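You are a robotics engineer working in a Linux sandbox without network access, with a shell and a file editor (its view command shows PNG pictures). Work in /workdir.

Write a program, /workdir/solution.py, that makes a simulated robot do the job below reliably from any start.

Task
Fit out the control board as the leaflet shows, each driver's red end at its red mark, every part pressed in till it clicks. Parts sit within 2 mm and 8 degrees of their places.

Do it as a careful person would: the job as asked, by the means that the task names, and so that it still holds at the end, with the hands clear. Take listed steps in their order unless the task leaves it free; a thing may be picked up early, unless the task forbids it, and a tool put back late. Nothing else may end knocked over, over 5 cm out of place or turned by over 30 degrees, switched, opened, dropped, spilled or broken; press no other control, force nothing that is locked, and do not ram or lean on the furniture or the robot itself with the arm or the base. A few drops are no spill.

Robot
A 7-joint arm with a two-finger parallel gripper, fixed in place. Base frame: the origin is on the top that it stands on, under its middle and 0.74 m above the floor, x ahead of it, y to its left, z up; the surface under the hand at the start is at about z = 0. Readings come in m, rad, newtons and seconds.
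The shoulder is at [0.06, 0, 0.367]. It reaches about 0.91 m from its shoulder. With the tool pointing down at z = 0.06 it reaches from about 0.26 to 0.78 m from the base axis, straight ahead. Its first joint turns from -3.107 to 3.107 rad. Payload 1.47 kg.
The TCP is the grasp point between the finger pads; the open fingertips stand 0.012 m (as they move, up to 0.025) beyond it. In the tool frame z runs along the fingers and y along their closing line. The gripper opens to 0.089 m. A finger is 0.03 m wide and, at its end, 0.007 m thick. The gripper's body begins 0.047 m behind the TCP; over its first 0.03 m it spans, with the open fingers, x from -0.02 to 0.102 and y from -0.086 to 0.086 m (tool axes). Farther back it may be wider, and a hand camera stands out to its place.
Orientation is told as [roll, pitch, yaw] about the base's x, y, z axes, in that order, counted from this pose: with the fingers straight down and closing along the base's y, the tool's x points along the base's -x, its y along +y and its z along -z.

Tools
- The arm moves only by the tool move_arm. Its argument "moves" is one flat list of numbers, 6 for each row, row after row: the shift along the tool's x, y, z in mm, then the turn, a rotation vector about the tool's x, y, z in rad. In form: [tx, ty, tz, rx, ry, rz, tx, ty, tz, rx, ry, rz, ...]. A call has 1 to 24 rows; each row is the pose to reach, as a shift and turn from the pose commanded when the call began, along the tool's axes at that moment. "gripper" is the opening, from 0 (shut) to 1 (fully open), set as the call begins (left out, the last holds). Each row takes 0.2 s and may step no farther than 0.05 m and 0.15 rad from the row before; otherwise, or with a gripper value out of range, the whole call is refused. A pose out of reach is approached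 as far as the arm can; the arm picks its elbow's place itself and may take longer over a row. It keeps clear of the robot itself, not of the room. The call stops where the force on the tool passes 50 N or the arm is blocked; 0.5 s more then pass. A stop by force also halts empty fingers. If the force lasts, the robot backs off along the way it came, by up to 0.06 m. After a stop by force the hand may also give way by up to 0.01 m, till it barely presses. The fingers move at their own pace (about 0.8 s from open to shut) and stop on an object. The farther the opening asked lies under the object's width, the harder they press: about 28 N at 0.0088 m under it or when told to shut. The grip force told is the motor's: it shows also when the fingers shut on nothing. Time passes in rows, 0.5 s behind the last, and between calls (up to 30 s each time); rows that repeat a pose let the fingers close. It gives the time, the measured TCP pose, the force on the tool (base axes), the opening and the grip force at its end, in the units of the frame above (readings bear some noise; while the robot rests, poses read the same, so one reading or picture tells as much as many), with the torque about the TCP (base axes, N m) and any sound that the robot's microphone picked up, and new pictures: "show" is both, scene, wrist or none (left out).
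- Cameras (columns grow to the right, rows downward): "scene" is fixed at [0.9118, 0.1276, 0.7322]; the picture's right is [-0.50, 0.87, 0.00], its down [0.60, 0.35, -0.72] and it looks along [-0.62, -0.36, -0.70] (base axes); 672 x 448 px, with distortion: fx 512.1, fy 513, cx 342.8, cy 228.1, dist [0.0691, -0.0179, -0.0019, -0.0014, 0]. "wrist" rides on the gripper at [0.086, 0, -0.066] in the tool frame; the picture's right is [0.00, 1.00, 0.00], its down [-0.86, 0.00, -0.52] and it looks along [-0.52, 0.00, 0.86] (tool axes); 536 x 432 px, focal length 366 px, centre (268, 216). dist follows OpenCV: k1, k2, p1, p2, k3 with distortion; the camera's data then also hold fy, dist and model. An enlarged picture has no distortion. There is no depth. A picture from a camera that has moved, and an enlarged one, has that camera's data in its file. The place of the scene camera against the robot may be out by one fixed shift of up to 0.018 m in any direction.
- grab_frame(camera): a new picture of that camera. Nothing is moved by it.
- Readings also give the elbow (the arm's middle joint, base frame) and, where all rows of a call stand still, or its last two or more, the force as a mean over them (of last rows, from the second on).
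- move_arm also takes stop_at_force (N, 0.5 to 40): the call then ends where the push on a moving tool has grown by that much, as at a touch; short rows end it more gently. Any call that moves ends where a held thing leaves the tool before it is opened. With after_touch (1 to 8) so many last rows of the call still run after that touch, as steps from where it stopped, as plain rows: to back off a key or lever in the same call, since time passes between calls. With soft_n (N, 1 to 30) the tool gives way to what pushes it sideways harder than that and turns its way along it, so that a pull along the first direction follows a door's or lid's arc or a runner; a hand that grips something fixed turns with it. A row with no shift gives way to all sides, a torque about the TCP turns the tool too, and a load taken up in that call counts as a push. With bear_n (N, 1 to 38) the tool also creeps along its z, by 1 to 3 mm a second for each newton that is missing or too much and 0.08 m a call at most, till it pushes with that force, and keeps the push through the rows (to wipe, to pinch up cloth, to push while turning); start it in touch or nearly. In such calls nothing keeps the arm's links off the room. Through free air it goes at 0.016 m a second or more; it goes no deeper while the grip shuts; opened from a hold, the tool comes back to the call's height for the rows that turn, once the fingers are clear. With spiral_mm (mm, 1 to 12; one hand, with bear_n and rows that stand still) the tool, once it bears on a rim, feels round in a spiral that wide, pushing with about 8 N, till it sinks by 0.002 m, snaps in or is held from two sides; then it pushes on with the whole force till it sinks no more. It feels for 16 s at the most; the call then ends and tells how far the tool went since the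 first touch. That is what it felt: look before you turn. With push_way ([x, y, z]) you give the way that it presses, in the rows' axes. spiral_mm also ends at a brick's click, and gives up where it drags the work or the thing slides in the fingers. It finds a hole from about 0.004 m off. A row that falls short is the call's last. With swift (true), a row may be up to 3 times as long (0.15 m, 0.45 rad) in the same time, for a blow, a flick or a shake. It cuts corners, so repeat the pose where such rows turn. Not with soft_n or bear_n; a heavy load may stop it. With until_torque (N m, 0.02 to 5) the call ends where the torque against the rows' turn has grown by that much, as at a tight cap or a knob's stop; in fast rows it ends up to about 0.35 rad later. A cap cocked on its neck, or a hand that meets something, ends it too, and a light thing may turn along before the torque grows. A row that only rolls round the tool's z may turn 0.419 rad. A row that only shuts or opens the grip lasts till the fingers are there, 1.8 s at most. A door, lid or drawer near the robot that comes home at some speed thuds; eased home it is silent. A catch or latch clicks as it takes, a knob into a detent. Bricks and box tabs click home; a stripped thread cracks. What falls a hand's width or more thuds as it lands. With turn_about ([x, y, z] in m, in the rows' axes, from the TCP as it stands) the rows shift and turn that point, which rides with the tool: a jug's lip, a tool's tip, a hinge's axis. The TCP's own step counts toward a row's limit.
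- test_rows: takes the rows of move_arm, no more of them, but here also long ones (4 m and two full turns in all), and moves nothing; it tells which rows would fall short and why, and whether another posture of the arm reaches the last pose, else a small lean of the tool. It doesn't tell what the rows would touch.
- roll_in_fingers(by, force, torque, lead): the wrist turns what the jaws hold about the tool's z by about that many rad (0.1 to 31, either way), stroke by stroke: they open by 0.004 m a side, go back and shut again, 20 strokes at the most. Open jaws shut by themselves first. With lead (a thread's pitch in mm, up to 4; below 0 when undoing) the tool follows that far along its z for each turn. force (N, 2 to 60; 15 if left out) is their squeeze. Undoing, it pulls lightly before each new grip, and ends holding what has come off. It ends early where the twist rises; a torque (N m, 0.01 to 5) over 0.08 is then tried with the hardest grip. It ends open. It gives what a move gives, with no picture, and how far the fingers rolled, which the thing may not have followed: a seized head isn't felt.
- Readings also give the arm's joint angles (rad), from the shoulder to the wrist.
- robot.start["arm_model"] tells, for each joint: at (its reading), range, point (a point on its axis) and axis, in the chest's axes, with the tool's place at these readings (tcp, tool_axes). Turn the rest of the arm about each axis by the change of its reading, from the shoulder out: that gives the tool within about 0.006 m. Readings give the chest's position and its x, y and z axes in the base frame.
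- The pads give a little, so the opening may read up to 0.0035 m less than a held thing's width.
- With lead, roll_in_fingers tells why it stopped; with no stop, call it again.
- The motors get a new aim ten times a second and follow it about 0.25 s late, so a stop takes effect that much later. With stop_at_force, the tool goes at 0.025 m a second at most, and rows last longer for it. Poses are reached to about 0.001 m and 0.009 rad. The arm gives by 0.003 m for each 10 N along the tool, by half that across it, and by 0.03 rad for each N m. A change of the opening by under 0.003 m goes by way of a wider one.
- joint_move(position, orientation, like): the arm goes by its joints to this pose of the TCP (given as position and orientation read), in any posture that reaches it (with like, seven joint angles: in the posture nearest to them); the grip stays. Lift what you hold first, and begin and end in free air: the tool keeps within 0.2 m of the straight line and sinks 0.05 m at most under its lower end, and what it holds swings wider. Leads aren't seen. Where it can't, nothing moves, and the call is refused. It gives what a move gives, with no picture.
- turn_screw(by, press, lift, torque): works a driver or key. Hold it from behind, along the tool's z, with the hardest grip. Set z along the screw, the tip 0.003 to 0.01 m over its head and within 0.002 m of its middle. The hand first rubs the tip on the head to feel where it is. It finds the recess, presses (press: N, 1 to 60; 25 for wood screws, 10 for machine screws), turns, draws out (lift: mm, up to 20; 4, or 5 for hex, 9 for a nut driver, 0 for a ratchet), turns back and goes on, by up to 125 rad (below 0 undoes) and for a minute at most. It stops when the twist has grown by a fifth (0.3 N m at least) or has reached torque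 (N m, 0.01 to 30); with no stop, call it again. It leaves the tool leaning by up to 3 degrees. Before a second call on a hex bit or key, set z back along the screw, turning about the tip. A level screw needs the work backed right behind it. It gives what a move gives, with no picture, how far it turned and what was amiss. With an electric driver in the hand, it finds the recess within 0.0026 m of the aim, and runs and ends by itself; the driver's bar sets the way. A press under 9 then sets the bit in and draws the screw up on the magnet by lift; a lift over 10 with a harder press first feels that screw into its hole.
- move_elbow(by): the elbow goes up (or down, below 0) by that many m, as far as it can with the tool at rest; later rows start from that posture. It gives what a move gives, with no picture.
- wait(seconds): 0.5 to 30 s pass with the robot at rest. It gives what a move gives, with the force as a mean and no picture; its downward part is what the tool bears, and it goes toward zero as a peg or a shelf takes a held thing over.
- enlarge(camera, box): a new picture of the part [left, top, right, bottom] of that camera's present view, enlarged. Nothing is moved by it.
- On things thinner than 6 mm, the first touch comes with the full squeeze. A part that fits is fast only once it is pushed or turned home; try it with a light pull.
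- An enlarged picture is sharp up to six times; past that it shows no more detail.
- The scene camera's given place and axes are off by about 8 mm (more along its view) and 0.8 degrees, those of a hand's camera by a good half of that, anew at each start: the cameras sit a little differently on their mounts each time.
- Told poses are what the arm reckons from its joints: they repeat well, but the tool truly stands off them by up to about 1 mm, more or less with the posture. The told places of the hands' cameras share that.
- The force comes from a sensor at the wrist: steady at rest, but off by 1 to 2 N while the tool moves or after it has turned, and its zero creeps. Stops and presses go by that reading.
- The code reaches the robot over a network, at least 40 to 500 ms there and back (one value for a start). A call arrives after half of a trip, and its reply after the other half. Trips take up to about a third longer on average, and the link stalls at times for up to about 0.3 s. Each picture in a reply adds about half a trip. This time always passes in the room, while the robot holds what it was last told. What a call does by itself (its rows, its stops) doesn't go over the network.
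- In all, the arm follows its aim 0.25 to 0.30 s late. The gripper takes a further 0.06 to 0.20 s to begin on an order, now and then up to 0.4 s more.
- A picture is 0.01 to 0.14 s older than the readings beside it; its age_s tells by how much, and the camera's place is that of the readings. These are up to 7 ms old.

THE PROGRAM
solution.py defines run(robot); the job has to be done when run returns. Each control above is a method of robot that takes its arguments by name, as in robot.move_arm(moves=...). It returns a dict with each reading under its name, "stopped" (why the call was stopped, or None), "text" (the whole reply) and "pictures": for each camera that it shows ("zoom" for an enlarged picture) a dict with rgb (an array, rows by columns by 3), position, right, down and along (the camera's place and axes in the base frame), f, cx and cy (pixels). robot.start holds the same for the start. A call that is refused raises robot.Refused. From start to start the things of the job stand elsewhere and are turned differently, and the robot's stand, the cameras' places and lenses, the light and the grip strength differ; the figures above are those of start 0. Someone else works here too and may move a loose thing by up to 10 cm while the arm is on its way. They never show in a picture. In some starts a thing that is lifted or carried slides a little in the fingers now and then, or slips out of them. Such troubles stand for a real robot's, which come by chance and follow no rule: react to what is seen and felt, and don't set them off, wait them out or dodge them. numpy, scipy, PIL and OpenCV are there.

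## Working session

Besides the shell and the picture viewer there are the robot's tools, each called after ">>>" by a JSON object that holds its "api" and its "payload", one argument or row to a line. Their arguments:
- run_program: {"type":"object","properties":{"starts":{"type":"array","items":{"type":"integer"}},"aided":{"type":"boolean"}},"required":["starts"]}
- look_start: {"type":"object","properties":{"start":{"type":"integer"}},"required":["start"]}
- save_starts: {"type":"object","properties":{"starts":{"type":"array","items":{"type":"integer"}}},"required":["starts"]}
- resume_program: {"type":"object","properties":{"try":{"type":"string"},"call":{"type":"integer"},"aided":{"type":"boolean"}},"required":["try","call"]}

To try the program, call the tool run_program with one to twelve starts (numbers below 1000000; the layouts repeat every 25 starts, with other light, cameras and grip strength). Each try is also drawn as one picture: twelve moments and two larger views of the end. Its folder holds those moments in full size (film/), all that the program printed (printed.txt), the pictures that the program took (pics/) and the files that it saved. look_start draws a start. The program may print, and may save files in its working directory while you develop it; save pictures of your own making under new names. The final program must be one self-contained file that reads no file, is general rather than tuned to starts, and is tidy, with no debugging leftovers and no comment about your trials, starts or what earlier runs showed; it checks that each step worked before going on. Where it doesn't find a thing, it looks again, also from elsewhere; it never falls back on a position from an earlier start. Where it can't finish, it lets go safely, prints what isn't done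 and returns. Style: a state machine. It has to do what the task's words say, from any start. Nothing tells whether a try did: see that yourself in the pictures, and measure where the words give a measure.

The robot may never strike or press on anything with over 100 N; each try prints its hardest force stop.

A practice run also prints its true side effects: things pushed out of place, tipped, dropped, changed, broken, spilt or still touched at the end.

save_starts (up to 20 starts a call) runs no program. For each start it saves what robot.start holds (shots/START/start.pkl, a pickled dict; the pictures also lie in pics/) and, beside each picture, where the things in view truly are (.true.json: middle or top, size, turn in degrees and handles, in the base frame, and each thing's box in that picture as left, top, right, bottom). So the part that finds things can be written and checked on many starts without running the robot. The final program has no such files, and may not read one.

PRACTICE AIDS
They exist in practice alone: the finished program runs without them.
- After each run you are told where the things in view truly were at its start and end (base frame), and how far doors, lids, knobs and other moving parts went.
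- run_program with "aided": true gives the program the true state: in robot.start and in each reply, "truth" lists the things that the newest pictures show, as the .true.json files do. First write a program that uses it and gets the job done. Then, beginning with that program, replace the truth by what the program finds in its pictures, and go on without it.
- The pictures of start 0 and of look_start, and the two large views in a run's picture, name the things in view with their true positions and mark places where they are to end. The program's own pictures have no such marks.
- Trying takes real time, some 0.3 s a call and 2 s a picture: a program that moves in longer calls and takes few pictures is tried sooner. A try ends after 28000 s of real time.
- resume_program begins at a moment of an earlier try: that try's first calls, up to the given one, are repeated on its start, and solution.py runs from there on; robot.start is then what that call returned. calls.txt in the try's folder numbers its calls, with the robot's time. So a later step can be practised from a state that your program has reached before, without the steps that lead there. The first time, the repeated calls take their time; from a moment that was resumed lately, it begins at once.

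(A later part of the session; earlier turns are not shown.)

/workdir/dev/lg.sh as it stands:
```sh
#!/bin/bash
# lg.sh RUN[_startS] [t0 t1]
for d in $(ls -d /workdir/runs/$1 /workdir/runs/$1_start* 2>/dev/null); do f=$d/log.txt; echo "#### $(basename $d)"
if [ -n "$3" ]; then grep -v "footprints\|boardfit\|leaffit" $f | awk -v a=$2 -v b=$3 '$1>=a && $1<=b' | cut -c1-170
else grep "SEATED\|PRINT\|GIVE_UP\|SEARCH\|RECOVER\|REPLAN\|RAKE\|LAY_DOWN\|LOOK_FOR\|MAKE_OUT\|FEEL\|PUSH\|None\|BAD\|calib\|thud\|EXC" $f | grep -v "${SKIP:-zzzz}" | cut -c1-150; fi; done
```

>>> {"api": "run_program", "payload": {
  "starts": [7,6,9,0,16,5]
}}

```text
start 7: the program ran to its end; ended at 896 s after 543 calls; force stops 0; side effects: none; picture: runs/021_start7/film.png
truly, at the start (base frame, m): axis driver middle [0.254, 0.616, 0.02], turned -93.0 degrees; extruder driver middle [0.061, 0.531, 0.012], turned -118.0 degrees; axis driver middle [0.067, 0.401, 0.012], turned -126.0 degrees; extruder driver middle [0.444, 0.602, 0.012], turned 179.0 degrees; axis driver middle [0.5, 0.589, 0.012], turned 130.0 degrees; firmware stick middle [0.34, 0.513, 0.027], turned -90.0 degrees; narrow terminal plug middle [0.193, 0.435, 0.01], turned -133.0 degrees; wide terminal plug middle [0.439, 0.319, 0.01], turned 147.0 degrees; narrow terminal plug middle [0.227, 0.198, 0.01], turned 133.0 degrees; blade fuse middle [0.419, 0.275, 0.002], turned -167.0 degrees; bed relay middle [0.123, 0.311, 0.012], turned -92.0 degrees; blade fuse middle [0.288, 0.11, 0.002], turned 87.0 degrees; control board leaflet middle [0.572, 0.333, 0.133], turned -91.0 degrees; module rack middle [0.34, 0.095, 0.008], turned -90.0 degrees; module rack middle [0.23, 0.085, 0.008], turned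 -90.0 degrees; module rack middle [0.34, 0.565, 0.008], turned -90.0 degrees
truly, at the end (base frame, m): axis driver middle [0.297, 0.359, 0.025], turned -90.0 degrees; extruder driver middle [0.297, 0.301, 0.025], turned -90.0 degrees; axis driver middle [0.297, 0.388, 0.025], turned -90.0 degrees; extruder driver middle [0.297, 0.272, 0.025], turned -90.0 degrees; axis driver middle [0.297, 0.33, 0.025], turned -90.0 degrees; firmware stick middle [0.26, 0.272, 0.036], turned -90.0 degrees; narrow terminal plug middle [0.233, 0.346, 0.024], turned -90.0 degrees; wide terminal plug middle [0.233, 0.385, 0.024], turned -90.0 degrees; narrow terminal plug middle [0.234, 0.313, 0.024], turned -90.0 degrees; blade fuse middle [0.264, 0.354, 0.024], turned -90.0 degrees; bed relay middle [0.235, 0.275, 0.025], turned -90.0 degrees; blade fuse middle [0.264, 0.389, 0.024], turned -90.0 degrees; module rack middle [0.23, 0.085, 0.008], turned -90.0 degrees; module rack middle [0.34, 0.095, 0.008], turned -90.0 degrees; control board leaflet middle [0.572, 0.333, 0.133], turned -91.0 degrees
All parts are fitted.

start 6: the program ran to its end; ended at 1042 s after 581 calls; force stops 0; side effects: none; picture: runs/021_start6/film.png
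truly, at the start (base frame, m): axis driver middle [0.491, 0.323, 0.012], turned 137.0 degrees; extruder driver middle [0.547, 0.227, 0.012], turned -14.0 degrees; axis driver middle [0.491, 0.134, 0.012], turned 106.0 degrees; extruder driver middle [0.72, 0.175, 0.012], turned 33.0 degrees; axis driver middle [0.528, 0.097, 0.012], turned 46.0 degrees; firmware stick middle [0.565, 0.149, 0.027], turned -136.0 degrees; narrow terminal plug middle [0.255, 0.08, 0.007], turned -29.0 degrees; wide terminal plug middle [0.187, -0.156, 0.01], turned -156.0 degrees; narrow terminal plug middle [0.398, -0.052, 0.01], turned -44.0 degrees; blade fuse middle [0.257, -0.325, 0.002], turned -144.0 degrees; bed relay middle [0.137, -0.28, 0.012], turned 68.0 degrees; blade fuse middle [0.175, 0.096, 0.002], turned -142.0 degrees; module rack middle [0.498, 0.244, 0.008], turned -135.0 degrees; module rack middle [0.602, 0.185, 0.008], turned -136.0 degrees; output pulley middle [0.647, 0.364, 0.007], turned -135.0 degrees; double gear middle [0.739, 0.357, 0.012], turned -135.0 degrees
truly, at the end (base frame, m): axis driver middle [0.373, 0.023, 0.025], turned -135.0 degrees; extruder driver middle [0.352, 0.003, 0.025], turned -135.0 degrees; axis driver middle [0.414, 0.065, 0.025], turned -135.0 degrees; extruder driver middle [0.332, -0.018, 0.025], turned -135.0 degrees; axis driver middle [0.393, 0.044, 0.025], turned -135.0 degrees; firmware stick middle [0.306, 0.009, 0.036], turned 45.0 degrees; narrow terminal plug middle [0.339, 0.08, 0.024], turned -136.0 degrees; wide terminal plug middle [0.367, 0.107, 0.024], turned -135.0 degrees; narrow terminal plug middle [0.316, 0.056, 0.024], turned -135.0 degrees; blade fuse middle [0.367, 0.064, 0.024], turned 45.0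 degrees; bed relay middle [0.29, 0.029, 0.025], turned -135.0 degrees; blade fuse middle [0.391, 0.088, 0.024], turned -135.0 degrees; control board leaflet middle [0.534, -0.183, 0.133], turned -130.0 degrees; module rack middle [0.237, -0.173, 0.008], turned -135.0 degrees
All parts are fitted.

start 9: the program ran to its end; ended at 1257 s after 705 calls; force stops 0; side effects: none; picture: runs/021_start9/film.png
truly, at the start (base frame, m): axis driver middle [0.605, 0.372, 0.012], turned -149.0 degrees; extruder driver middle [0.513, 0.185, 0.012], turned 19.0 degrees; axis driver middle [0.435, 0.246, 0.01], turned -28.0 degrees; extruder driver middle [0.652, 0.265, 0.012], turned -162.0 degrees; axis driver middle [0.625, 0.14, 0.012], turned -157.0 degrees; firmware stick middle [0.642, 0.029, 0.027], turned -137.0 degrees; narrow terminal plug middle [0.364, -0.061, 0.008], turned -60.0 degrees; wide terminal plug middle [0.426, -0.098, 0.01], turned 116.0 degrees; blade fuse middle [0.534, 0.112, 0.002], turned -3.0 degrees; bed relay middle [0.227, -0.283, 0.012], turned -55.0 degrees; blade fuse middle [0.42, -0.161, 0.002], turned -42.0 degrees; module rack middle [0.496, 0.314, 0.008], turned -103.0 degrees
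truly, at the end (base frame, m): axis driver middle [0.443, 0.023, 0.025], turned -135.0 degrees; extruder driver middle [0.423, 0.003, 0.025], turned -135.0 degrees; axis driver middle [0.464, 0.044, 0.025], turned -135.0 degrees; extruder driver middle [0.402, -0.018, 0.025], turned -135.0 degrees; axis driver middle [0.484, 0.064, 0.025], turned -135.0 degrees; firmware stick middle [0.376, 0.009, 0.036], turned 45.0 degrees; narrow terminal plug middle [0.41, 0.08, 0.024], turned -135.0 degrees; wide terminal plug middle [0.437, 0.107, 0.024], turned -135.0 degrees; narrow terminal plug middle [0.386, 0.056, 0.024], turned -135.0 degrees; blade fuse middle [0.437, 0.064, 0.024], turned -135.0 degrees; bed relay middle [0.361, 0.028, 0.025], turned -135.0 degrees; blade fuse middle [0.461, 0.088, 0.024], turned -135.0 degrees; module rack middle [0.223, -0.103, 0.008], turned -135.0 degrees; control board leaflet middle [0.649, -0.159, 0.133], turned -135.0 degrees; module rack middle [0.308, -0.173, 0.008], turned -135.0 degrees
Trouble: the part is no longer between the fingers.
Trouble: the part has slipped out of the fingers.
Trouble: the arm did not get through (the held thing left the tool; the commanded pose is now the measured one).
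All parts are fitted.

start 0: the program ran to its end; ended at 914 s after 667 calls; force stops 0; side effects: none; picture: runs/021_start0/film.png
truly, at the start (base frame, m): axis driver middle [0.606, -0.075, 0.02], turned -150.0 degrees; extruder driver middle [0.475, -0.245, 0.012], turned -141.0 degrees; axis driver middle [0.434, -0.238, 0.007], turned -180.0 degrees; extruder driver middle [0.643, -0.296, 0.012], turned 54.0 degrees; axis driver middle [0.421, -0.397, 0.012], turned -165.0 degrees; firmware stick middle [0.482, -0.343, 0.027], turned 178.0 degrees; narrow terminal plug middle [0.149, -0.411, 0.01], turned -42.0 degrees; wide terminal plug middle [-0.013, -0.175, 0.01], turned -4.0 degrees; narrow terminal plug middle [-0.044, -0.357, 0.01], turned 16.0 degrees; blade fuse middle [0.195, -0.423, 0.002], turned 57.0 degrees; bed relay middle [0.151, -0.068, 0.012], turned -105.0 degrees; blade fuse middle [0.295, -0.416, 0.002], turned 15.0 degrees; module rack middle [0.085, -0.23, 0.008], turned 180.0 degrees; module rack middle [0.095, -0.34, 0.008], turned 180.0 degrees; control board leaflet middle [0.267, -0.561, 0.133], turned -179.0 degrees; module rack middle [0.534, -0.345, 0.008], turned 178.0 degrees
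truly, at the end (base frame, m): axis driver middle [0.359, -0.297, 0.025], turned -180.0 degrees; extruder driver middle [0.301, -0.297, 0.025], turned 180.0 degrees; axis driver middle [0.33, -0.297, 0.025], turned 180.0 degrees; extruder driver middle [0.272, -0.297, 0.025], turned 180.0 degrees; axis driver middle [0.388, -0.297, 0.025], turned 180.0 degrees; firmware stick middle [0.272, -0.26, 0.036], turned 0.0 degrees; narrow terminal plug middle [0.346, -0.234, 0.024], turned 180.0 degrees; wide terminal plug middle [0.385, -0.234, 0.024], turned 180.0 degrees; narrow terminal plug middle [0.313, -0.234, 0.024], turned 180.0 degrees; blade fuse middle [0.354, -0.264, 0.024], turned -180.0 degrees; bed relay middle [0.275, -0.235, 0.025], turned 179.0 degrees; blade fuse middle [0.389, -0.264, 0.024], turned -180.0 degrees; module rack middle [0.085, -0.23, 0.008], turned 180.0 degrees; control board leaflet middle [0.267, -0.561, 0.133], turned -179.0 degrees; module rack middle [0.095, -0.34, 0.008], turned 180.0 degrees
All parts are fitted.

start 16: the program ran to its end; ended at 1128 s after 654 calls; force stops 0; side effects: none; picture: runs/021_start16/film.png
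truly, at the start (base frame, m): axis driver middle [0.451, 0.163, 0.02], turned -136.0 degrees; extruder driver middle [0.385, 0.173, 0.01], turned -133.0 degrees; axis driver middle [0.369, 0.024, 0.007], turned -47.0 degrees; extruder driver middle [0.6, -0.057, 0.012], turned -161.0 degrees; axis driver middle [0.426, -0.021, 0.012], turned 23.0 degrees; firmware stick middle [0.455, 0.045, 0.027], turned -131.0 degrees; narrow terminal plug middle [0.016, -0.435, 0.01], turned 111.0 degrees; wide terminal plug middle [0.141, -0.14, 0.01], turned -41.0 degrees; narrow terminal plug middle [0.336, -0.142, 0.01], turned 72.0 degrees; bed relay middle [0.043, -0.362, 0.012], turned -122.0 degrees; blade fuse middle [0.41, -0.188, 0.002], turned 42.0 degrees; control board leaflet middle [0.454, -0.332, 0.133], turned -137.0 degrees; module rack middle [0.166, -0.315, 0.008], turned -135.0 degrees
truly, at the end (base frame, m): axis driver middle [0.302, -0.118, 0.025], turned -135.0 degrees; extruder driver middle [0.261, -0.159, 0.025], turned -135.0 degrees; axis driver middle [0.322, -0.097, 0.025], turned -135.0 degrees; extruder driver middle [0.281, -0.138, 0.025], turned -135.0 degrees; axis driver middle [0.343, -0.077, 0.025], turned -135.0 degrees; firmware stick middle [0.235, -0.133, 0.036], turned -135.0 degrees; narrow terminal plug middle [0.245, -0.085, 0.024], turned -135.0 degrees; wide terminal plug middle [0.296, -0.034, 0.024], turned -135.0 degrees; narrow terminal plug middle [0.268, -0.062, 0.024], turned -135.0 degrees; blade fuse middle [0.296, -0.077, 0.024], turned -135.0 degrees; bed relay middle [0.219, -0.113, 0.025], turned -135.0 degrees; blade fuse middle [0.32, -0.053, 0.024], turned -135.0 degrees; control board leaflet middle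 [0.454, -0.332, 0.133], turned -137.0 degrees; module rack middle [0.166, -0.315, 0.008], turned -135.0 degrees; module rack middle [0.081, -0.244, 0.008], turned -135.0 degrees
All parts are fitted.

start 5: the program ran to its end; ended at 1277 s after 702 calls; force stops 0; side effects: none; picture: runs/021_start5/film.png
truly, at the start (base frame, m): axis driver middle [0.23, -0.128, 0.012], turned 88.0 degrees; extruder driver middle [0.124, -0.196, 0.012], turned 95.0 degrees; axis driver middle [0.204, -0.313, 0.013], turned -113.0 degrees; extruder driver middle [0.412, -0.221, 0.012], turned -89.0 degrees; axis driver middle [0.37, -0.255, 0.012], turned 179.0 degrees; firmware stick middle [0.29, -0.287, 0.027], turned -90.0 degrees; narrow terminal plug middle [0.06, -0.568, 0.01], turned -137.0 degrees; wide terminal plug middle [0.231, -0.77, 0.01], turned 49.0 degrees; narrow terminal plug middle [0.148, -0.505, 0.01], turned 117.0 degrees; blade fuse middle [0.004, -0.57, 0.002], turned 161.0 degrees; bed relay middle [0.24, -0.655, 0.012], turned -61.0 degrees; blade fuse middle [0.105, -0.447, 0.002], turned -130.0 degrees; module rack middle [0.18, -0.225, 0.008], turned -90.0 degrees; module rack middle [0.18, -0.715, 0.008], turned -90.0 degrees; module rack middle [0.29, -0.235, 0.008], turned -90.0 degrees
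truly, at the end (base frame, m): axis driver middle [0.247, -0.441, 0.025], turned -90.0 degrees; extruder driver middle [0.247, -0.528, 0.025], turned -90.0 degrees; axis driver middle [0.247, -0.47, 0.025], turned -90.0 degrees; extruder driver middle [0.247, -0.499, 0.025], turned -90.0 degrees; axis driver middle [0.247, -0.412, 0.025], turned -90.0 degrees; firmware stick middle [0.21, -0.528, 0.036], turned 90.0 degrees; narrow terminal plug middle [0.183, -0.487, 0.024], turned -90.0 degrees; wide terminal plug middle [0.184, -0.415, 0.024], turned -90.0 degrees; narrow terminal plug middle [0.184, -0.454, 0.024], turned -90.0 degrees; blade fuse middle [0.214, -0.447, 0.024], turned -90.0 degrees; bed relay middle [0.185, -0.525, 0.025], turned -90.0 degrees; blade fuse middle [0.214, -0.412, 0.024], turned -90.0 degrees; control board leaflet middle [0.496, -0.515, 0.133], turned -96.0 degrees; module rack middle [0.18, -0.715, 0.008], turned -90.0 degrees; module rack middle [0.29, -0.705, 0.008], turned -90.0 degrees
All parts are fitted.
```

```bash
cd /workdir; SKIP="pokes 0" dev/lg.sh 021; grep -h CLICK runs/021_*/log.txt | awk '{print $NF}' | sort | uniq -c; tail -qn1 runs/021_*/log.txt
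```

```text
#### 021_start0
   19 calib True (329.8 -269.9 -0.7) yaw 179.8 tilt 0.1 [-0.88 -1.09  4.47  3.82  6.2   2.57]
  254 == REPLAN Z t247
  260 == REPLAN Z t247
  265 == REPLAN Z t247
  271 == REPLAN Z t247
  280 == REPLAN Z t247
  537 == REPLAN 10 A t566
  591 == REPLAN HOT END t621
  884 PRINT All parts are fitted.
#### 021_start16
   22 calib True (283.0 -100.0 -0.8) yaw -134.8 tilt 0.2 [-5.27 -1.01 -0.14 -6.57 -7.36 -1.96]
  148 == REPLAN Y t175
  316 == SEARCH E1 t375
  380 == REPLAN E1 t433
  589 == REPLAN 10 A t680
  627 == REPLAN 10 A t727
  788 == REPLAN 24 V IN t921
  847 == REPLAN RELAY t986
  850 == REPLAN RELAY t989
  854 == REPLAN RELAY t993
  856 == REPLAN RELAY t993
  960 PRINT All parts are fitted.
#### 021_start5
   21 calib True (219.4 -469.6 -0.6) yaw -89.8 tilt 0.1 [-0.17 -0.01  1.32 -8.37 -1.82  3.2 ]
  259 == SEARCH Z t220
  491 == SEARCH Z t394
  702   plan axis driver None 3.5s
  702 == RAKE Z t527
  748 == REPLAN Z t597
  754 == REPLAN Z t597
 1036 == REPLAN 10 A t917
 1172 == REPLAN 24 V IN t1088
 1304 PRINT All parts are fitted.
#### 021_start6
   22 calib True (352.7 42.5 -0.4) yaw -135.0 tilt 0.2 [ 1.48  1.04 -3.22  4.27 -5.48  0.1 ]
  388 == REPLAN 20 A t421
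  435 == REPLAN 20 A t478
  475   plan red fuse None 2.9s
  475 == RAKE 10 A t522
  517 == REPLAN 10 A t580
  880 == REPLAN USB t1009
  906 PRINT All parts are fitted.
#### 021_start7
   20 calib True (270.0 330.4 -0.3) yaw -89.9 tilt 0.0 [-1.   -1.56 -0.47 -4.38 -3.86  3.42]
  222   plan axis driver None 1.0s
  222 == RAKE Z t209
  336 == REPLAN E1 t362
  606 == REPLAN FAN t684
  681 == MAKE_OUT RELAY t781
  784 PRINT All parts are fitted.
#### 021_start9
   23 calib True (424.2 42.6 -0.2) yaw -134.9 tilt 0.0 [-1.39 -1.5   5.93 -8.71 -2.99 -2.37]
  152 == REPLAN Y t159
  194 PRINT Trouble: the part is no longer between the fingers.
  194 == RECOVER Y t208
  570 == REPLAN HOT END t696
  675 == REPLAN FAN t819
  680   plan narrow plug None 3.3s
  683   plan narrow plug None 3.0s
  683 == LAY_DOWN FAN t826
  697 == LOOK_FOR_IT FAN t850
  888 PRINT Trouble: the part has slipped out of the fingers.
  888 == RECOVER USB t1081
  889 == LOOK_FOR_IT USB t1082
  918   plan stick None 1.2s
  918 == RAKE USB t1103
  976 == REPLAN USB t1159
  988    ! t1173 [354.4 283.1 181.5] F [0.6 0.1 0. ] heard: thud stopped: the held thing left the tool; the commanded pose is now the measured one
  988 PRINT Trouble: the arm did not get through (the held thing left the tool; the commanded pose is now the measured one).
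  988 == RECOVER USB t1173
  989 == LOOK_FOR_IT USB t1175
 1002 == SEARCH USB t1187
 1058 PRINT All parts are fitted.
     72 0
  884 PRINT All parts are fitted.
  960 PRINT All parts are fitted.
 1304 PRINT All parts are fitted.
  906 PRINT All parts are fitted.
  784 PRINT All parts are fitted.
 1058 PRINT All parts are fitted.
```

View /workdir/runs/021_start9/film.png

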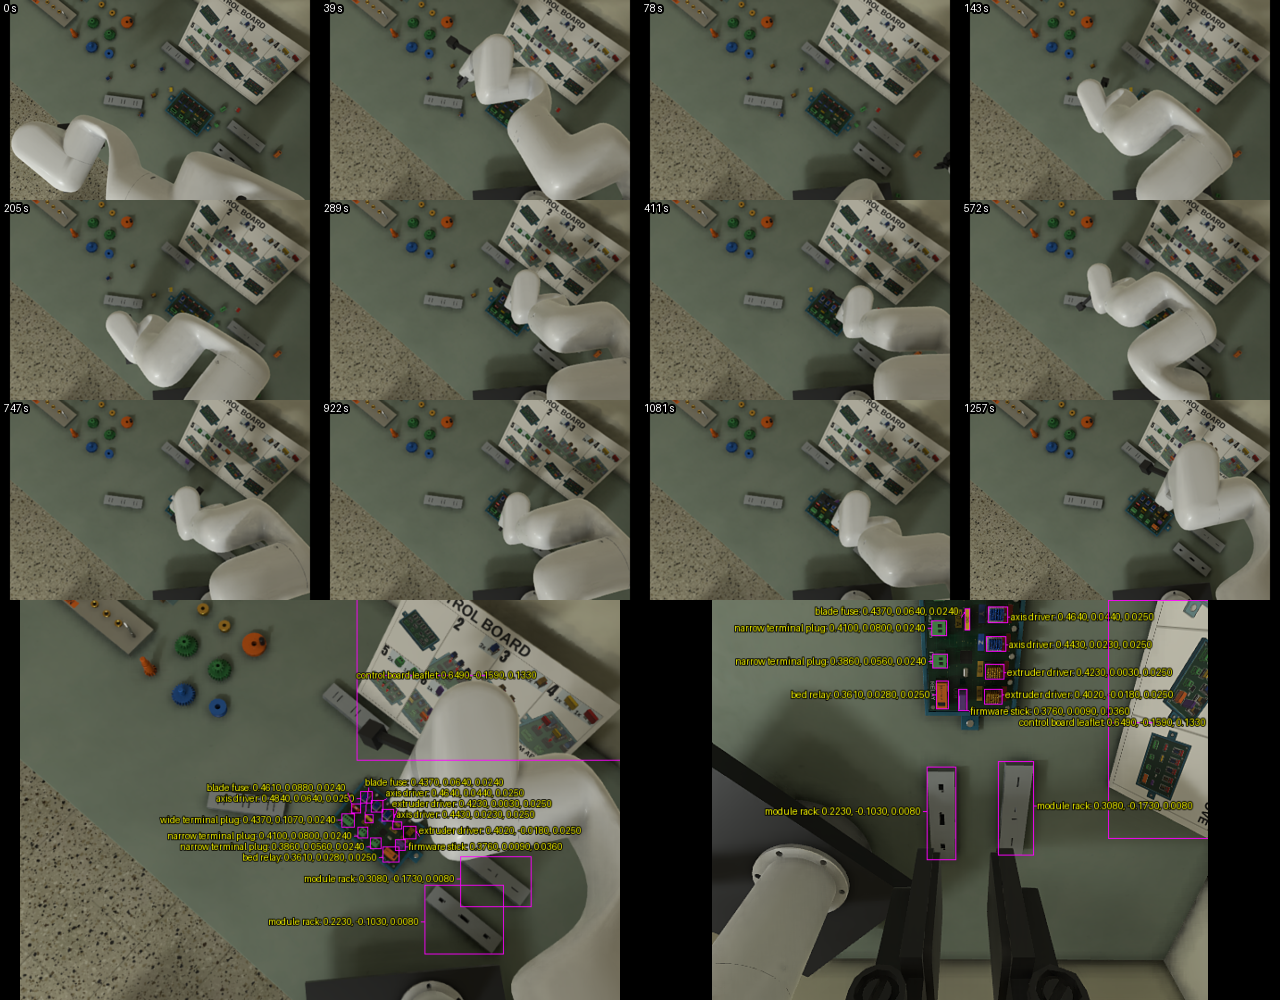

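```bash
cd /workdir; dev/lg.sh 021_start0 235 300 | grep -v PRESS; dev/lg.sh 021_start16 835 870 | grep -v PRESS; dev/lg.sh 021_start9 660 720 | grep -v PRESS
```

```text
#### 021_start0
  241   #64 id axis driver mid [ -67.3 -477.8    7.1] yaw -135 tilt 99 q 0.85 s 0.80 (free 0.87 0.83 low -1.1) rest d 166 2.1s
  241 #65 scan: loose 10 racks 4 strays 7
  243   plan axis driver w13.9 slant 62>38 final False to [431. -31.   6.] grip [-2.6  1.6 36.1] 2.3s
  243 == REACH Z t227
  248   refit #66 q 0.68 s 0.86 [0.05 -0.21 -0.83 | 0.1 -0.1 -0.0]
  250   refit #67 q 0.60 s 0.84 [0.03 -0.09 0.15 | 0.1 -0.1 0.0]
  252    fingers 0.0 -> 14.0 F [-0.1 -0.1  1.4]
  254 == BRING Z t247
  254   grip #68 q 0.65 s 0.90  change [-0.03 1.38 0.41 | -3.0 -0.1 -0.3] w 14.0 
  254 == REPLAN Z t247
  257   plan axis driver w13.9 slant -1>37 final False to [431. -31.   6.] grip [-1.8  2.6 37.5] 2.4s
  257 == BRING Z t247
  258   grip #69 q 0.66 s 0.90  change [-0.02 0.01 0.02 | -0.1 -0.1 0.0] w 14.0 
  260 == REPLAN Z t247
  262   plan axis driver w13.9 slant -1>37 final False to [ -66. -478.    6.] grip [-1.8  2.6 37.5] 2.5s
  262 == BRING Z t247
  264   grip #70 q 0.65 s 0.88  change [0.03 -0.01 -0.02 | 0.1 -0.0 0.0] w 14.0 
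  265 == REPLAN Z t247
  268   plan axis driver w13.9 slant -1>37 final False to [430. -31.   6.] grip [-1.8  2.6 37.5] 3.3s
  268 == BRING Z t247
  270   grip #71 q 0.66 s 0.90  change [-0.01 -0.00 0.00 | 0.0 0.0 0.0] w 14.0 
  271 == REPLAN Z t247
  276   plan axis driver w13.9 slant -1>37 final False to [431. -31.   6.] grip [-1.8  2.6 37.5] 4.5s
  276 == BRING Z t247
  278   grip #72 q 0.66 s 0.90  change [0.02 -0.01 -0.02 | 0.0 0.1 0.0] w 14.0 
  280 == REPLAN Z t247
  285   plan axis driver w13.9 slant -1>37 final False to [ -66. -478.    6.] grip [-1.8  2.6 37.5] 4.9s
  285 == BRING Z t247
  287   grip #73 q 0.66 s 0.90  change [-0.01 -0.01 0.01 | 0.0 -0.0 0.0] w 14.0 
  290    swing False [-2.06  0.44  0.02  1.94  0.49  1.01  0.81] got [-1.31  0.44 -0.05  2.47  1.24 -0.64 -0.32] F [-0.2  0.1 -0.6]
  290    swing False [-1.68  0.44 -0.02  2.2   0.87  0.19  0.25] got [-1.31  0.44 -0.05  2.47  1.24 -0.64 -0.32] F [-0.2  0.1 -0.6]
  295   grip #74 q 0.57 s 0.88  change [-0.13 -0.03 0.13 | 0.1 -0.1 0.1] w 14.0 
  295 == SET_DOWN Z t275
  298    ! t281 [ -90.  -478.6   34.5] F [ 0.  -0.2  0.4] stopped in row 10: force
  299 == INSPECT Z t284
#### 021_start16
  835   refit #201 q 0.92 s 0.91 [0.15 0.11 -1.28 | 0.0 -0.2 0.2]
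  837   refit #202 q 0.65 s 0.90 [-0.07 0.18 0.81 | -0.1 0.1 -0.2]
  840    fingers 0.0 -> 13.2 F [0. 0. 0.]
  842 == BRING RELAY t982
  843   grip #203 q 0.55 s 0.92  change [0.07 -0.48 -0.12 | -0.9 -0.2 -0.0] w 13.2 
  844    swing False [-1.06 -0.29  0.63  3.14  1.01  0.35  0.93] got [-1.6   0.27 -0.04  2.52  0.17  0.47  0.34] F [-0.1 -0.1  0.1]
  845    swing False [-1.06 -0.29  0.63  3.14  1.01  0.35  0.93] got [-1.29 -0.01  0.26  2.83  0.59  0.4   0.63] F [0.4 0.  0. ]
  847    swing False [-1.06 -0.29  0.63  3.14  1.01  0.35  0.93] got [-1.12 -0.14  0.38  2.99  0.78  0.36  0.8 ] F [ 0.2 -0.1  0. ]
  847 == REPLAN RELAY t986
  847   plan relay w13.1 slant -1>8 final True to [ 219. -114.   18.] grip [ 0.2  0.2 30.7] 0.3s
  847 == BRING RELAY t986
  848   grip #204 q 0.59 s 0.91  change [0.12 0.04 0.03 | -0.1 0.3 -0.1] w 13.2 
  849    swing False [-1.07 -0.28  0.64  3.14  1.07  0.33  0.88] got [-1.12 -0.14  0.38  2.99  0.78  0.36  0.8 ] F [ 0.2 -0.1  0. ]
  850    swing False [-1.07 -0.28  0.64  3.14  1.07  0.33  0.88] got [-1.02 -0.21  0.44  3.07  0.89  0.33  0.86] F [ 0.  -0.1 -0.1]
  850    swing False [-1.05 -0.24  0.54  3.11  0.98  0.33  0.87] got [-1.02 -0.21  0.44  3.07  0.89  0.33  0.86] F [ 0.  -0.1 -0.1]
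  850 == REPLAN RELAY t989
  851   plan relay w13.1 slant -1>8 final True to [ 219. -114.   18.] grip [ 0.3  0.3 30.7] 0.3s
  851 == BRING RELAY t989
  852   grip #205 q 0.58 s 0.92  change [-0.03 -0.02 0.02 | 0.0 -0.0 -0.1] w 13.2 
  852    swing False [-1.06 -0.28  0.63  3.14  1.07  0.33  0.87] got [-1.02 -0.21  0.44  3.07  0.89  0.33  0.86] F [ 0.  -0.1 -0.1]
  852    swing False [-1.04 -0.24  0.53  3.11  0.98  0.33  0.86] got [-1.02 -0.21  0.44  3.07  0.89  0.33  0.86] F [ 0.  -0.1 -0.1]
  854    swing False [-1.04 -0.24  0.53  3.11  0.98  0.33  0.86] got [-1.   -0.22  0.45  3.09  0.93  0.32  0.87] F [ 0.1 -0.2  0. ]
  854 == REPLAN RELAY t993
  854   plan relay w13.1 slant -1>8 final True to [ 219. -114.   18.] grip [ 0.3  0.3 30.7] 0.3s
  854 == BRING RELAY t993
  855   grip #206 q 0.57 s 0.92  change [0.01 0.02 -0.01 | 0.1 0.0 -0.1] w 12.7 
  855    swing False [-1.06 -0.28  0.63  3.14  1.07  0.33  0.87] got [-1.   -0.22  0.45  3.09  0.93  0.32  0.87] F [ 0.1 -0.2  0. ]
  856    swing False [-1.03 -0.25  0.54  3.12  1.    0.33  0.87] got [-1.   -0.22  0.45  3.09  0.93  0.32  0.87] F [ 0.1 -0.2  0. ]
  856    swing False [-1.01 -0.24  0.49  3.1   0.96  0.33  0.87] got [-1.   -0.22  0.45  3.09  0.93  0.32  0.87] F [ 0.1 -0.2  0. ]
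  856 == REPLAN RELAY t993
  858   plan relay w13.1 slant -1>8 final False to [566.  -7.   6.] grip [ 0.3  0.3 30.7] 1.7s
  858 == BRING RELAY t993
  860   grip #207 q 0.58 s 0.92  change [-0.01 0.05 0.01 | -0.1 0.0 -0.1] w 12.7 
  864   grip #208 q 0.89 s 0.92  change [-0.22 -0.03 0.17 | 0.1 -0.0 -0.0] w 12.7 
  864 == SET_DOWN RELAY t1002
  868    ! t1008 [568.4  -4.2  35.9] F [-0.1  0.   0.3] stopped in row 10: force
  870 == INSPECT RELAY t1012
#### 021_start9
  663   grip #170 q 0.67 s 0.44  change [0.21 -0.00 -0.24 | -0.0 -0.2 0.0] w 13.2 
  667   #171 board here [0.01 -0.12 -0.15 | 0.0 0.0 -0.0]
  668 == ALIGN FAN t819
  670   #172 board here [-0.03 -0.07 -0.18 | -0.0 -0.1 -0.0]
  675   grip #174 q 0.80 s 0.76  change [8.54 0.12 -6.33 | -1.0 128.3 2.7] w 13.2 OFF [-0.56 9.20 16.34 | 128.2 -1.0 -2.3]
  675 == REPLAN FAN t819
  680   plan narrow plug None 3.3s
  683   plan narrow plug None 3.0s
  683 == LAY_DOWN FAN t826
  695    ! t845 [346.2 282.8  35.7] F [ 0.  -0.1  0.2] stopped in row 4: force
  697 == LOOK_FOR_IT FAN t850
  703   #175 id narrow plug mid [347.7 283.   10. ] yaw -90 tilt 0 q 0.91 s 0.92 (free 0.92 0.93 low -1.0) rest d 316 2.9s
  703 #176 scan: loose 4 racks 4 strays 9
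  707 #177 scan: loose 4 racks 4 strays 9
  707 == INSPECT FAN t860
  711   #178 id narrow plug mid [348.2 283.6   9.8] yaw -90 tilt 0 q 0.86 s 0.83 (free 0.91 0.90 low -1.3) rest d 165 1.9s
  711 #179 scan: loose 4 racks 4 strays 9
  712   plan narrow plug w15.1 slant 0>0 final True to [387.  56.  22.] grip [ 0.  -0.5 28.6] 0.6s
  712 == REACH FAN t864
  716   refit #180 q 0.92 s 0.93 [-0.65 -0.29 -0.91 | 0.5 -0.2 -0.0]
  718   refit #181 q 0.74 s 0.88 [0.07 0.13 0.23 | 0.0 0.0 -0.1]
  720    fingers 0.0 -> 15.3 F [ 0.1 -0.2  0.1]
```

```bash
cd /workdir; dev/lg.sh 021_start5 20 760 | grep -v "PRESS\|grip #\|board here\|refit\|fingers\|==.*\(ALIGN\|BRING\|RELEASE\|REACH\)" | cut -c1-140
```

```text
#### 021_start5
   21 calib True (219.4 -469.6 -0.6) yaw -89.8 tilt 0.1 [-0.17 -0.01  1.32 -8.37 -1.82  3.2 ]
   28   #3 id extruder driver mid [ 122.8 -195.8   11.5] yaw 95 tilt 0 q 0.90 s 0.88 (free 0.91 0.90 low -1.3) rest d 437 4.0s
   31   #4 id narrow plug mid [ 147.9 -503.8   10. ] yaw 117 tilt 0 q 0.92 s 0.93 (free 0.92 0.93 low -1.6) rest d 405 2.5s
   34   #5 id yellow fuse mid [   4.2 -569.2    2.2] yaw -19 tilt 87 q 0.93 s 0.91 (free 0.90 0.88 low 0.9) rest d 415 2.8s
   36   #6 id narrow plug mid [  60.3 -566.9    9.9] yaw -137 tilt 0 q 0.90 s 0.90 (free 0.92 0.93 low -2.2) rest d 409 2.6s
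   40   #7 id red fuse mid [ 104.9 -446.     2.2] yaw -130 tilt 87 q 0.91 s 0.91 (free 0.93 0.95 low -1.7) rest d 389 3.4s
   64   #8 id axis driver mid [ 203.9 -311.7   11.2] yaw -112 tilt 173 q 0.59 s 0.91 (free 0.59 0.91 low -1.4) FREE d 415 24.3s
   64 #9 scan: loose 6 racks 1 strays 0
   75   #10 id relay mid [ 239.1 -654.    11.6] yaw -61 tilt 0 q 0.88 s 0.87 (free 0.91 0.89 low -0.7) rest d 320 5.2s
   78   #11 id wide plug mid [ 230.6 -770.     7.7] yaw 50 tilt 1 q 0.93 s 0.94 (free 0.93 0.94 low -2.4) FREE d 363 2.9s
   78 #12 scan: loose 8 racks 3 strays 0
  100   #13 id STRAY relay mid [353.6  -5.2   8.9] yaw -32 tilt 26 q 0.47 s 0.27 (free 0.47 0.27 low -6.3) FREE d 470 18.4s
  106   #14 id STRAY axis driver mid [202.2 -44.4   9.4] yaw 114 tilt 73 q 0.44 s 0.10 (free 0.44 0.10 low -1.8) FREE d 438 6.5s
  110   #15 id extruder driver mid [ 410.6 -219.9   11.5] yaw -89 tilt 0 q 0.89 s 0.81 (free 0.89 0.82 low -2.5) rest d 411 3.7s
  112   #16 id stick mid [ 289.5 -286.3   26.9] yaw -90 tilt 0 q 0.82 s 0.84 (free 0.79 0.74 low 1.7) rest d 367 2.5s
  114   #17 id axis driver mid [ 368.9 -254.4   11.5] yaw 179 tilt 0 q 0.87 s 0.87 (free 0.86 0.88 low -0.6) rest d 393 1.8s
  117   #18 id axis driver mid [ 229.4 -127.4   11.5] yaw 88 tilt 0 q 0.85 s 0.87 (free 0.86 0.87 low -1.9) rest d 399 2.4s
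  131   #19 id STRAY axis driver mid [ 204.  -312.4   10.4] yaw -112 tilt 174 q 0.00 s 0.86 (free 0.00 0.86 low -2.2) FREE d 368 14.4s
  131 #20 scan: loose 11 racks 4 strays 5
  137 #21 scan: loose 11 racks 4 strays 5
  139 #22 scan: loose 11 racks 4 strays 5
  145   #23 id axis driver mid [ 203.8 -311.9   11.6] yaw -112 tilt 173 q 0.72 s 0.91 (free 0.72 0.91 low -1.1) FREE d 412 3.9s
  145 #24 scan: loose 12 racks 4 strays 4
  148 #25 scan: loose 12 racks 4 strays 4
  164   #26 id STRAY relay mid [357.7  18.1  14.2] yaw 40 tilt 85 q 0.50 s 0.20 (free 0.50 0.20 low 2.9) FREE d 457 13.5s
  172   #27 id STRAY axis driver mid [201.8 -38.6   8.5] yaw 175 tilt 19 q 0.40 s 0.12 (free 0.40 0.12 low -5.7) FREE d 496 8.1s
  172 #28 scan: loose 11 racks 4 strays 6
  176 #29 scan: loose 11 racks 4 strays 6
  176 == INSPECT X t124
  182   #30 id extruder driver mid [ 411.2 -220.5   11.3] yaw -89 tilt 0 q 0.86 s 0.84 (free 0.90 0.90 low -1.3) rest d 169 3.9s
  185   #31 id axis driver mid [ 369.6 -254.9   11.3] yaw 179 tilt 0 q 0.81 s 0.87 (free 0.83 0.90 low -1.2) rest d 173 2.9s
  185 #32 scan: loose 11 racks 4 strays 6
  187   plan axis driver w11.0 slant 0>0 final True to [ 246. -411.   19.] grip [ 1.6  0.  30.9] 1.9s
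  211    ! t164 [ 245.2 -411.9   49.7] F [ 0.3 -0.2 -1.4] heard: snap stopped in row 18: force
  212 CLICK X cam 90 [0.40 0.25 0.25 | -0.2 -0.0 0.3] pokes 0
  216 SEATED X pokes 0 carries 1 [-0.06 0.26 0.43 | -0.0 0.2 0.4] True
  216 == INSPECT Y t170
  226   #42 id STRAY axis driver mid [203.  -27.8   9.5] yaw -81 tilt 24 q 0.43 s 0.06 (free 0.43 0.06 low -4.0) FREE d 196 8.3s
  229   #43 id axis driver mid [ 229.8 -127.3   11.4] yaw 88 tilt 0 q 0.81 s 0.89 (free 0.82 0.91 low -0.7) rest d 173 2.6s
  229 #44 scan: loose 10 racks 4 strays 5
  230   plan axis driver w13.9 slant 7>7 final True to [ 246. -440.   19.] grip [-1.4 -1.6 31.4] 1.3s
  253    ! t214 [ 245.4 -438.3   50.2] F [ 0.1 -0.2 -1.2] heard: snap stopped in row 18: force
  255 CLICK Y cam -1 [-0.08 0.63 0.39 | 0.2 -0.3 -0.4] pokes 0
  259 SEATED Y pokes 0 carries 1 [0.12 0.01 0.42 | -0.1 0.1 -0.0] True
  259 == SEARCH Z t220
  280   #54 id STRAY relay mid [350.2  -7.3  11.3] yaw 142 tilt 59 q 0.47 s 0.22 (free 0.47 0.22 low -5.3) FREE d 341 18.3s
  291   #55 id STRAY wide plug mid [281.1  21.4  15. ] yaw -160 tilt 81 q 0.48 s 0.31 (free 0.48 0.31 low 1.7) FREE d 364 11.3s
  299   #56 id STRAY axis driver mid [203.9 -33.6  11.5] yaw 135 tilt 54 q 0.42 s 0.09 (free 0.42 0.09 low -3.0) FREE d 373 6.9s
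  317   #57 id STRAY extruder driver mid [372.7  22.2   7.3] yaw -5 tilt 99 q 0.30 s 0.07 (free 0.30 0.09 low 2.2) rest d 356 18.3s
  317 #58 scan: loose 9 racks 4 strays 8
  337   #59 id STRAY relay mid [382.4  10.2   7.5] yaw 111 tilt 33 q 0.47 s 0.17 (free 0.47 0.17 low -5.4) FREE d 171 14.5s
  337 #60 scan: loose 9 racks 4 strays 8
  361   #61 id STRAY relay mid [358.1  -6.3  14.8] yaw -3 tilt 67 q 0.41 s 0.10 (free 0.41 0.10 low 1.9) FREE d 175 13.9s
  361 #62 scan: loose 9 racks 4 strays 8
  378   #63 id STRAY wide plug mid [266.8   2.9  24.6] yaw 48 tilt 147 q 0.46 s 0.29 (free 0.46 0.29 low 8.6) FREE d 165 12.0s
  383   #64 id STRAY axis driver mid [208.8 -35.8  15.5] yaw -155 tilt 27 q 0.41 s 0.07 (free 0.41 0.07 low 1.0) FREE d 169 5.7s
  383 #65 scan: loose 9 racks 4 strays 8
  392   #66 id STRAY axis driver mid [189.7 -29.1   8.5] yaw -37 tilt 50 q 0.45 s 0.11 (free 0.45 0.11 low -7.2) FREE d 178 4.2s
  392 #67 scan: loose 9 racks 4 strays 9
  410   #68 id STRAY relay mid [364.6  25.7  10. ] yaw 11 tilt 40 q 0.49 s 0.24 (free 0.49 0.24 low -5.3) FREE d 158 14.9s
  411 #69 scan: loose 9 racks 4 strays 10
  419 #70 scan: loose 9 racks 4 strays 9
  443   #71 id STRAY axis driver mid [ 203.6 -312.4   11.6] yaw -112 tilt 173 q 0.27 s 0.87 (free 0.27 0.87 low -1.0) FREE d 265 22.0s
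  443 #72 scan: loose 9 racks 4 strays 10
  464   #73 id STRAY relay mid [365.8  23.    4.7] yaw -7 tilt 92 q 0.48 s 0.23 (free 0.48 0.23 low -6.4) FREE d 261 14.1s
  471   #74 id STRAY axis driver mid [199.3 -27.1   8.4] yaw -41 tilt 53 q 0.43 s 0.08 (free 0.43 0.08 low -5.1) FREE d 312 6.7s
  471 #75 scan: loose 9 racks 4 strays 10
  476 #76 scan: loose 9 racks 4 strays 10
  479 #77 scan: loose 9 racks 4 strays 10
  481 #78 scan: loose 9 racks 4 strays 10
  483 #79 scan: loose 9 racks 4 strays 12
  485 #80 scan: loose 9 racks 4 strays 12
  487 #81 scan: loose 9 racks 4 strays 12
  489 #82 scan: loose 9 racks 4 strays 12
  491 #83 scan: loose 9 racks 4 strays 12
  491 == SEARCH Z t394
  510   #84 id STRAY relay mid [351.   18.1   6.6] yaw 41 tilt 90 q 0.45 s 0.14 (free 0.46 0.17 low 9.5) rest d 359 16.1s
  517   #85 id STRAY axis driver mid [203.4 -29.8  12.1] yaw 71 tilt 37 q 0.45 s 0.09 (free 0.45 0.09 low -2.8) FREE d 375 7.4s
  535   #86 id STRAY extruder driver mid [372.5  20.6   9.1] yaw 66 tilt 110 q 0.29 s 0.09 (free 0.32 0.10 low -3.0) rest d 351 17.7s
  535 #87 scan: loose 9 racks 4 strays 13
  554   #88 id STRAY relay mid [382.1  10.3   6.9] yaw -67 tilt 36 q 0.48 s 0.21 (free 0.48 0.21 low -7.3) FREE d 171 13.8s
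  554 #89 scan: loose 9 racks 4 strays 11
  577   #90 id STRAY relay mid [349.6  -3.7  12. ] yaw -55 tilt 60 q 0.43 s 0.11 (free 0.43 0.11 low 1.8) FREE d 176 10.5s
  577 #91 scan: loose 9 racks 4 strays 11
  593   #92 id STRAY wide plug mid [277.4   4.6  26.8] yaw -114 tilt 88 q 0.49 s 0.35 (free 0.49 0.35 low 12.8) FREE d 164 9.2s
  601   #93 id STRAY axis driver mid [208.5 -39.7   8.2] yaw -18 tilt 68 q 0.41 s 0.11 (free 0.41 0.11 low -5.4) FREE d 172 8.3s
  601 #94 scan: loose 9 racks 4 strays 11
  611   #95 id STRAY axis driver mid [190.3 -28.3   8.4] yaw -39 tilt 46 q 0.45 s 0.11 (free 0.45 0.11 low -7.5) FREE d 179 4.4s
  611 #96 scan: loose 9 racks 4 strays 12
  625   #97 id STRAY relay mid [364.6  22.1  14. ] yaw -163 tilt 90 q 0.50 s 0.24 (free 0.50 0.24 low 1.5) FREE d 156 10.3s
  625 #98 scan: loose 9 racks 4 strays 13
  640   #99 id STRAY axis driver mid [194.4 -33.7  11.5] yaw -129 tilt 48 q 0.45 s 0.07 (free 0.45 0.07 low -4.2) FREE d 226 5.0s
  640 #100 scan: loose 9 racks 4 strays 13
  663   #101 id axis driver mid [ 203.8 -312.4   11.4] yaw -112 tilt 173 q 0.48 s 0.87 (free 0.48 0.87 low -1.3) FREE d 266 19.7s
  663 #102 scan: loose 10 racks 4 strays 13
  663 == INSPECT Z t508
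  699   #103 id axis driver mid [ 203.8 -312.5   11.4] yaw -112 tilt 173 q 0.55 s 0.89 (free 0.55 0.89 low -1.2) FREE d 163 27.2s
  699 #104 scan: loose 10 racks 4 strays 13
  702   plan axis driver None 3.5s
  702 == RAKE Z t527
  723 == INSPECT Z t572
  727   #105 id axis driver mid [  87.9 -324.     7. ] yaw 153 tilt 99 q 0.86 s 0.81 (free 0.88 0.84 low -1.6) rest d 186 1.6s
  728 #106 scan: loose 10 racks 4 strays 13
  730   plan axis driver w13.9 slant 62>38 final False to [ -22. -445.    6.] grip [-6.6  1.6 36.1] 2.4s
  737    ! t589 [ 109.7 -337.    29.7] F [ 0.  -0.1  0.1] stopped in row 11: force
  748 == REPLAN Z t597
  750   plan axis driver w13.9 slant -1>40 final False to [ -22. -445.    6.] grip [-7.8  1.8 37.3] 1.5s
  754 == REPLAN Z t597
  755   plan axis driver w13.9 slant -1>33 final False to [ -22. -445.    6.] grip [-8.7  1.8 37.1] 1.3s
  759    swing False [-1.7   0.78 -0.01  1.52 -0.06  1.42 -0.11] got [-0.87  0.75 -0.2   1.91 -0.43  1.53  2.79] F [-0.1 -0.2  0. ]
```

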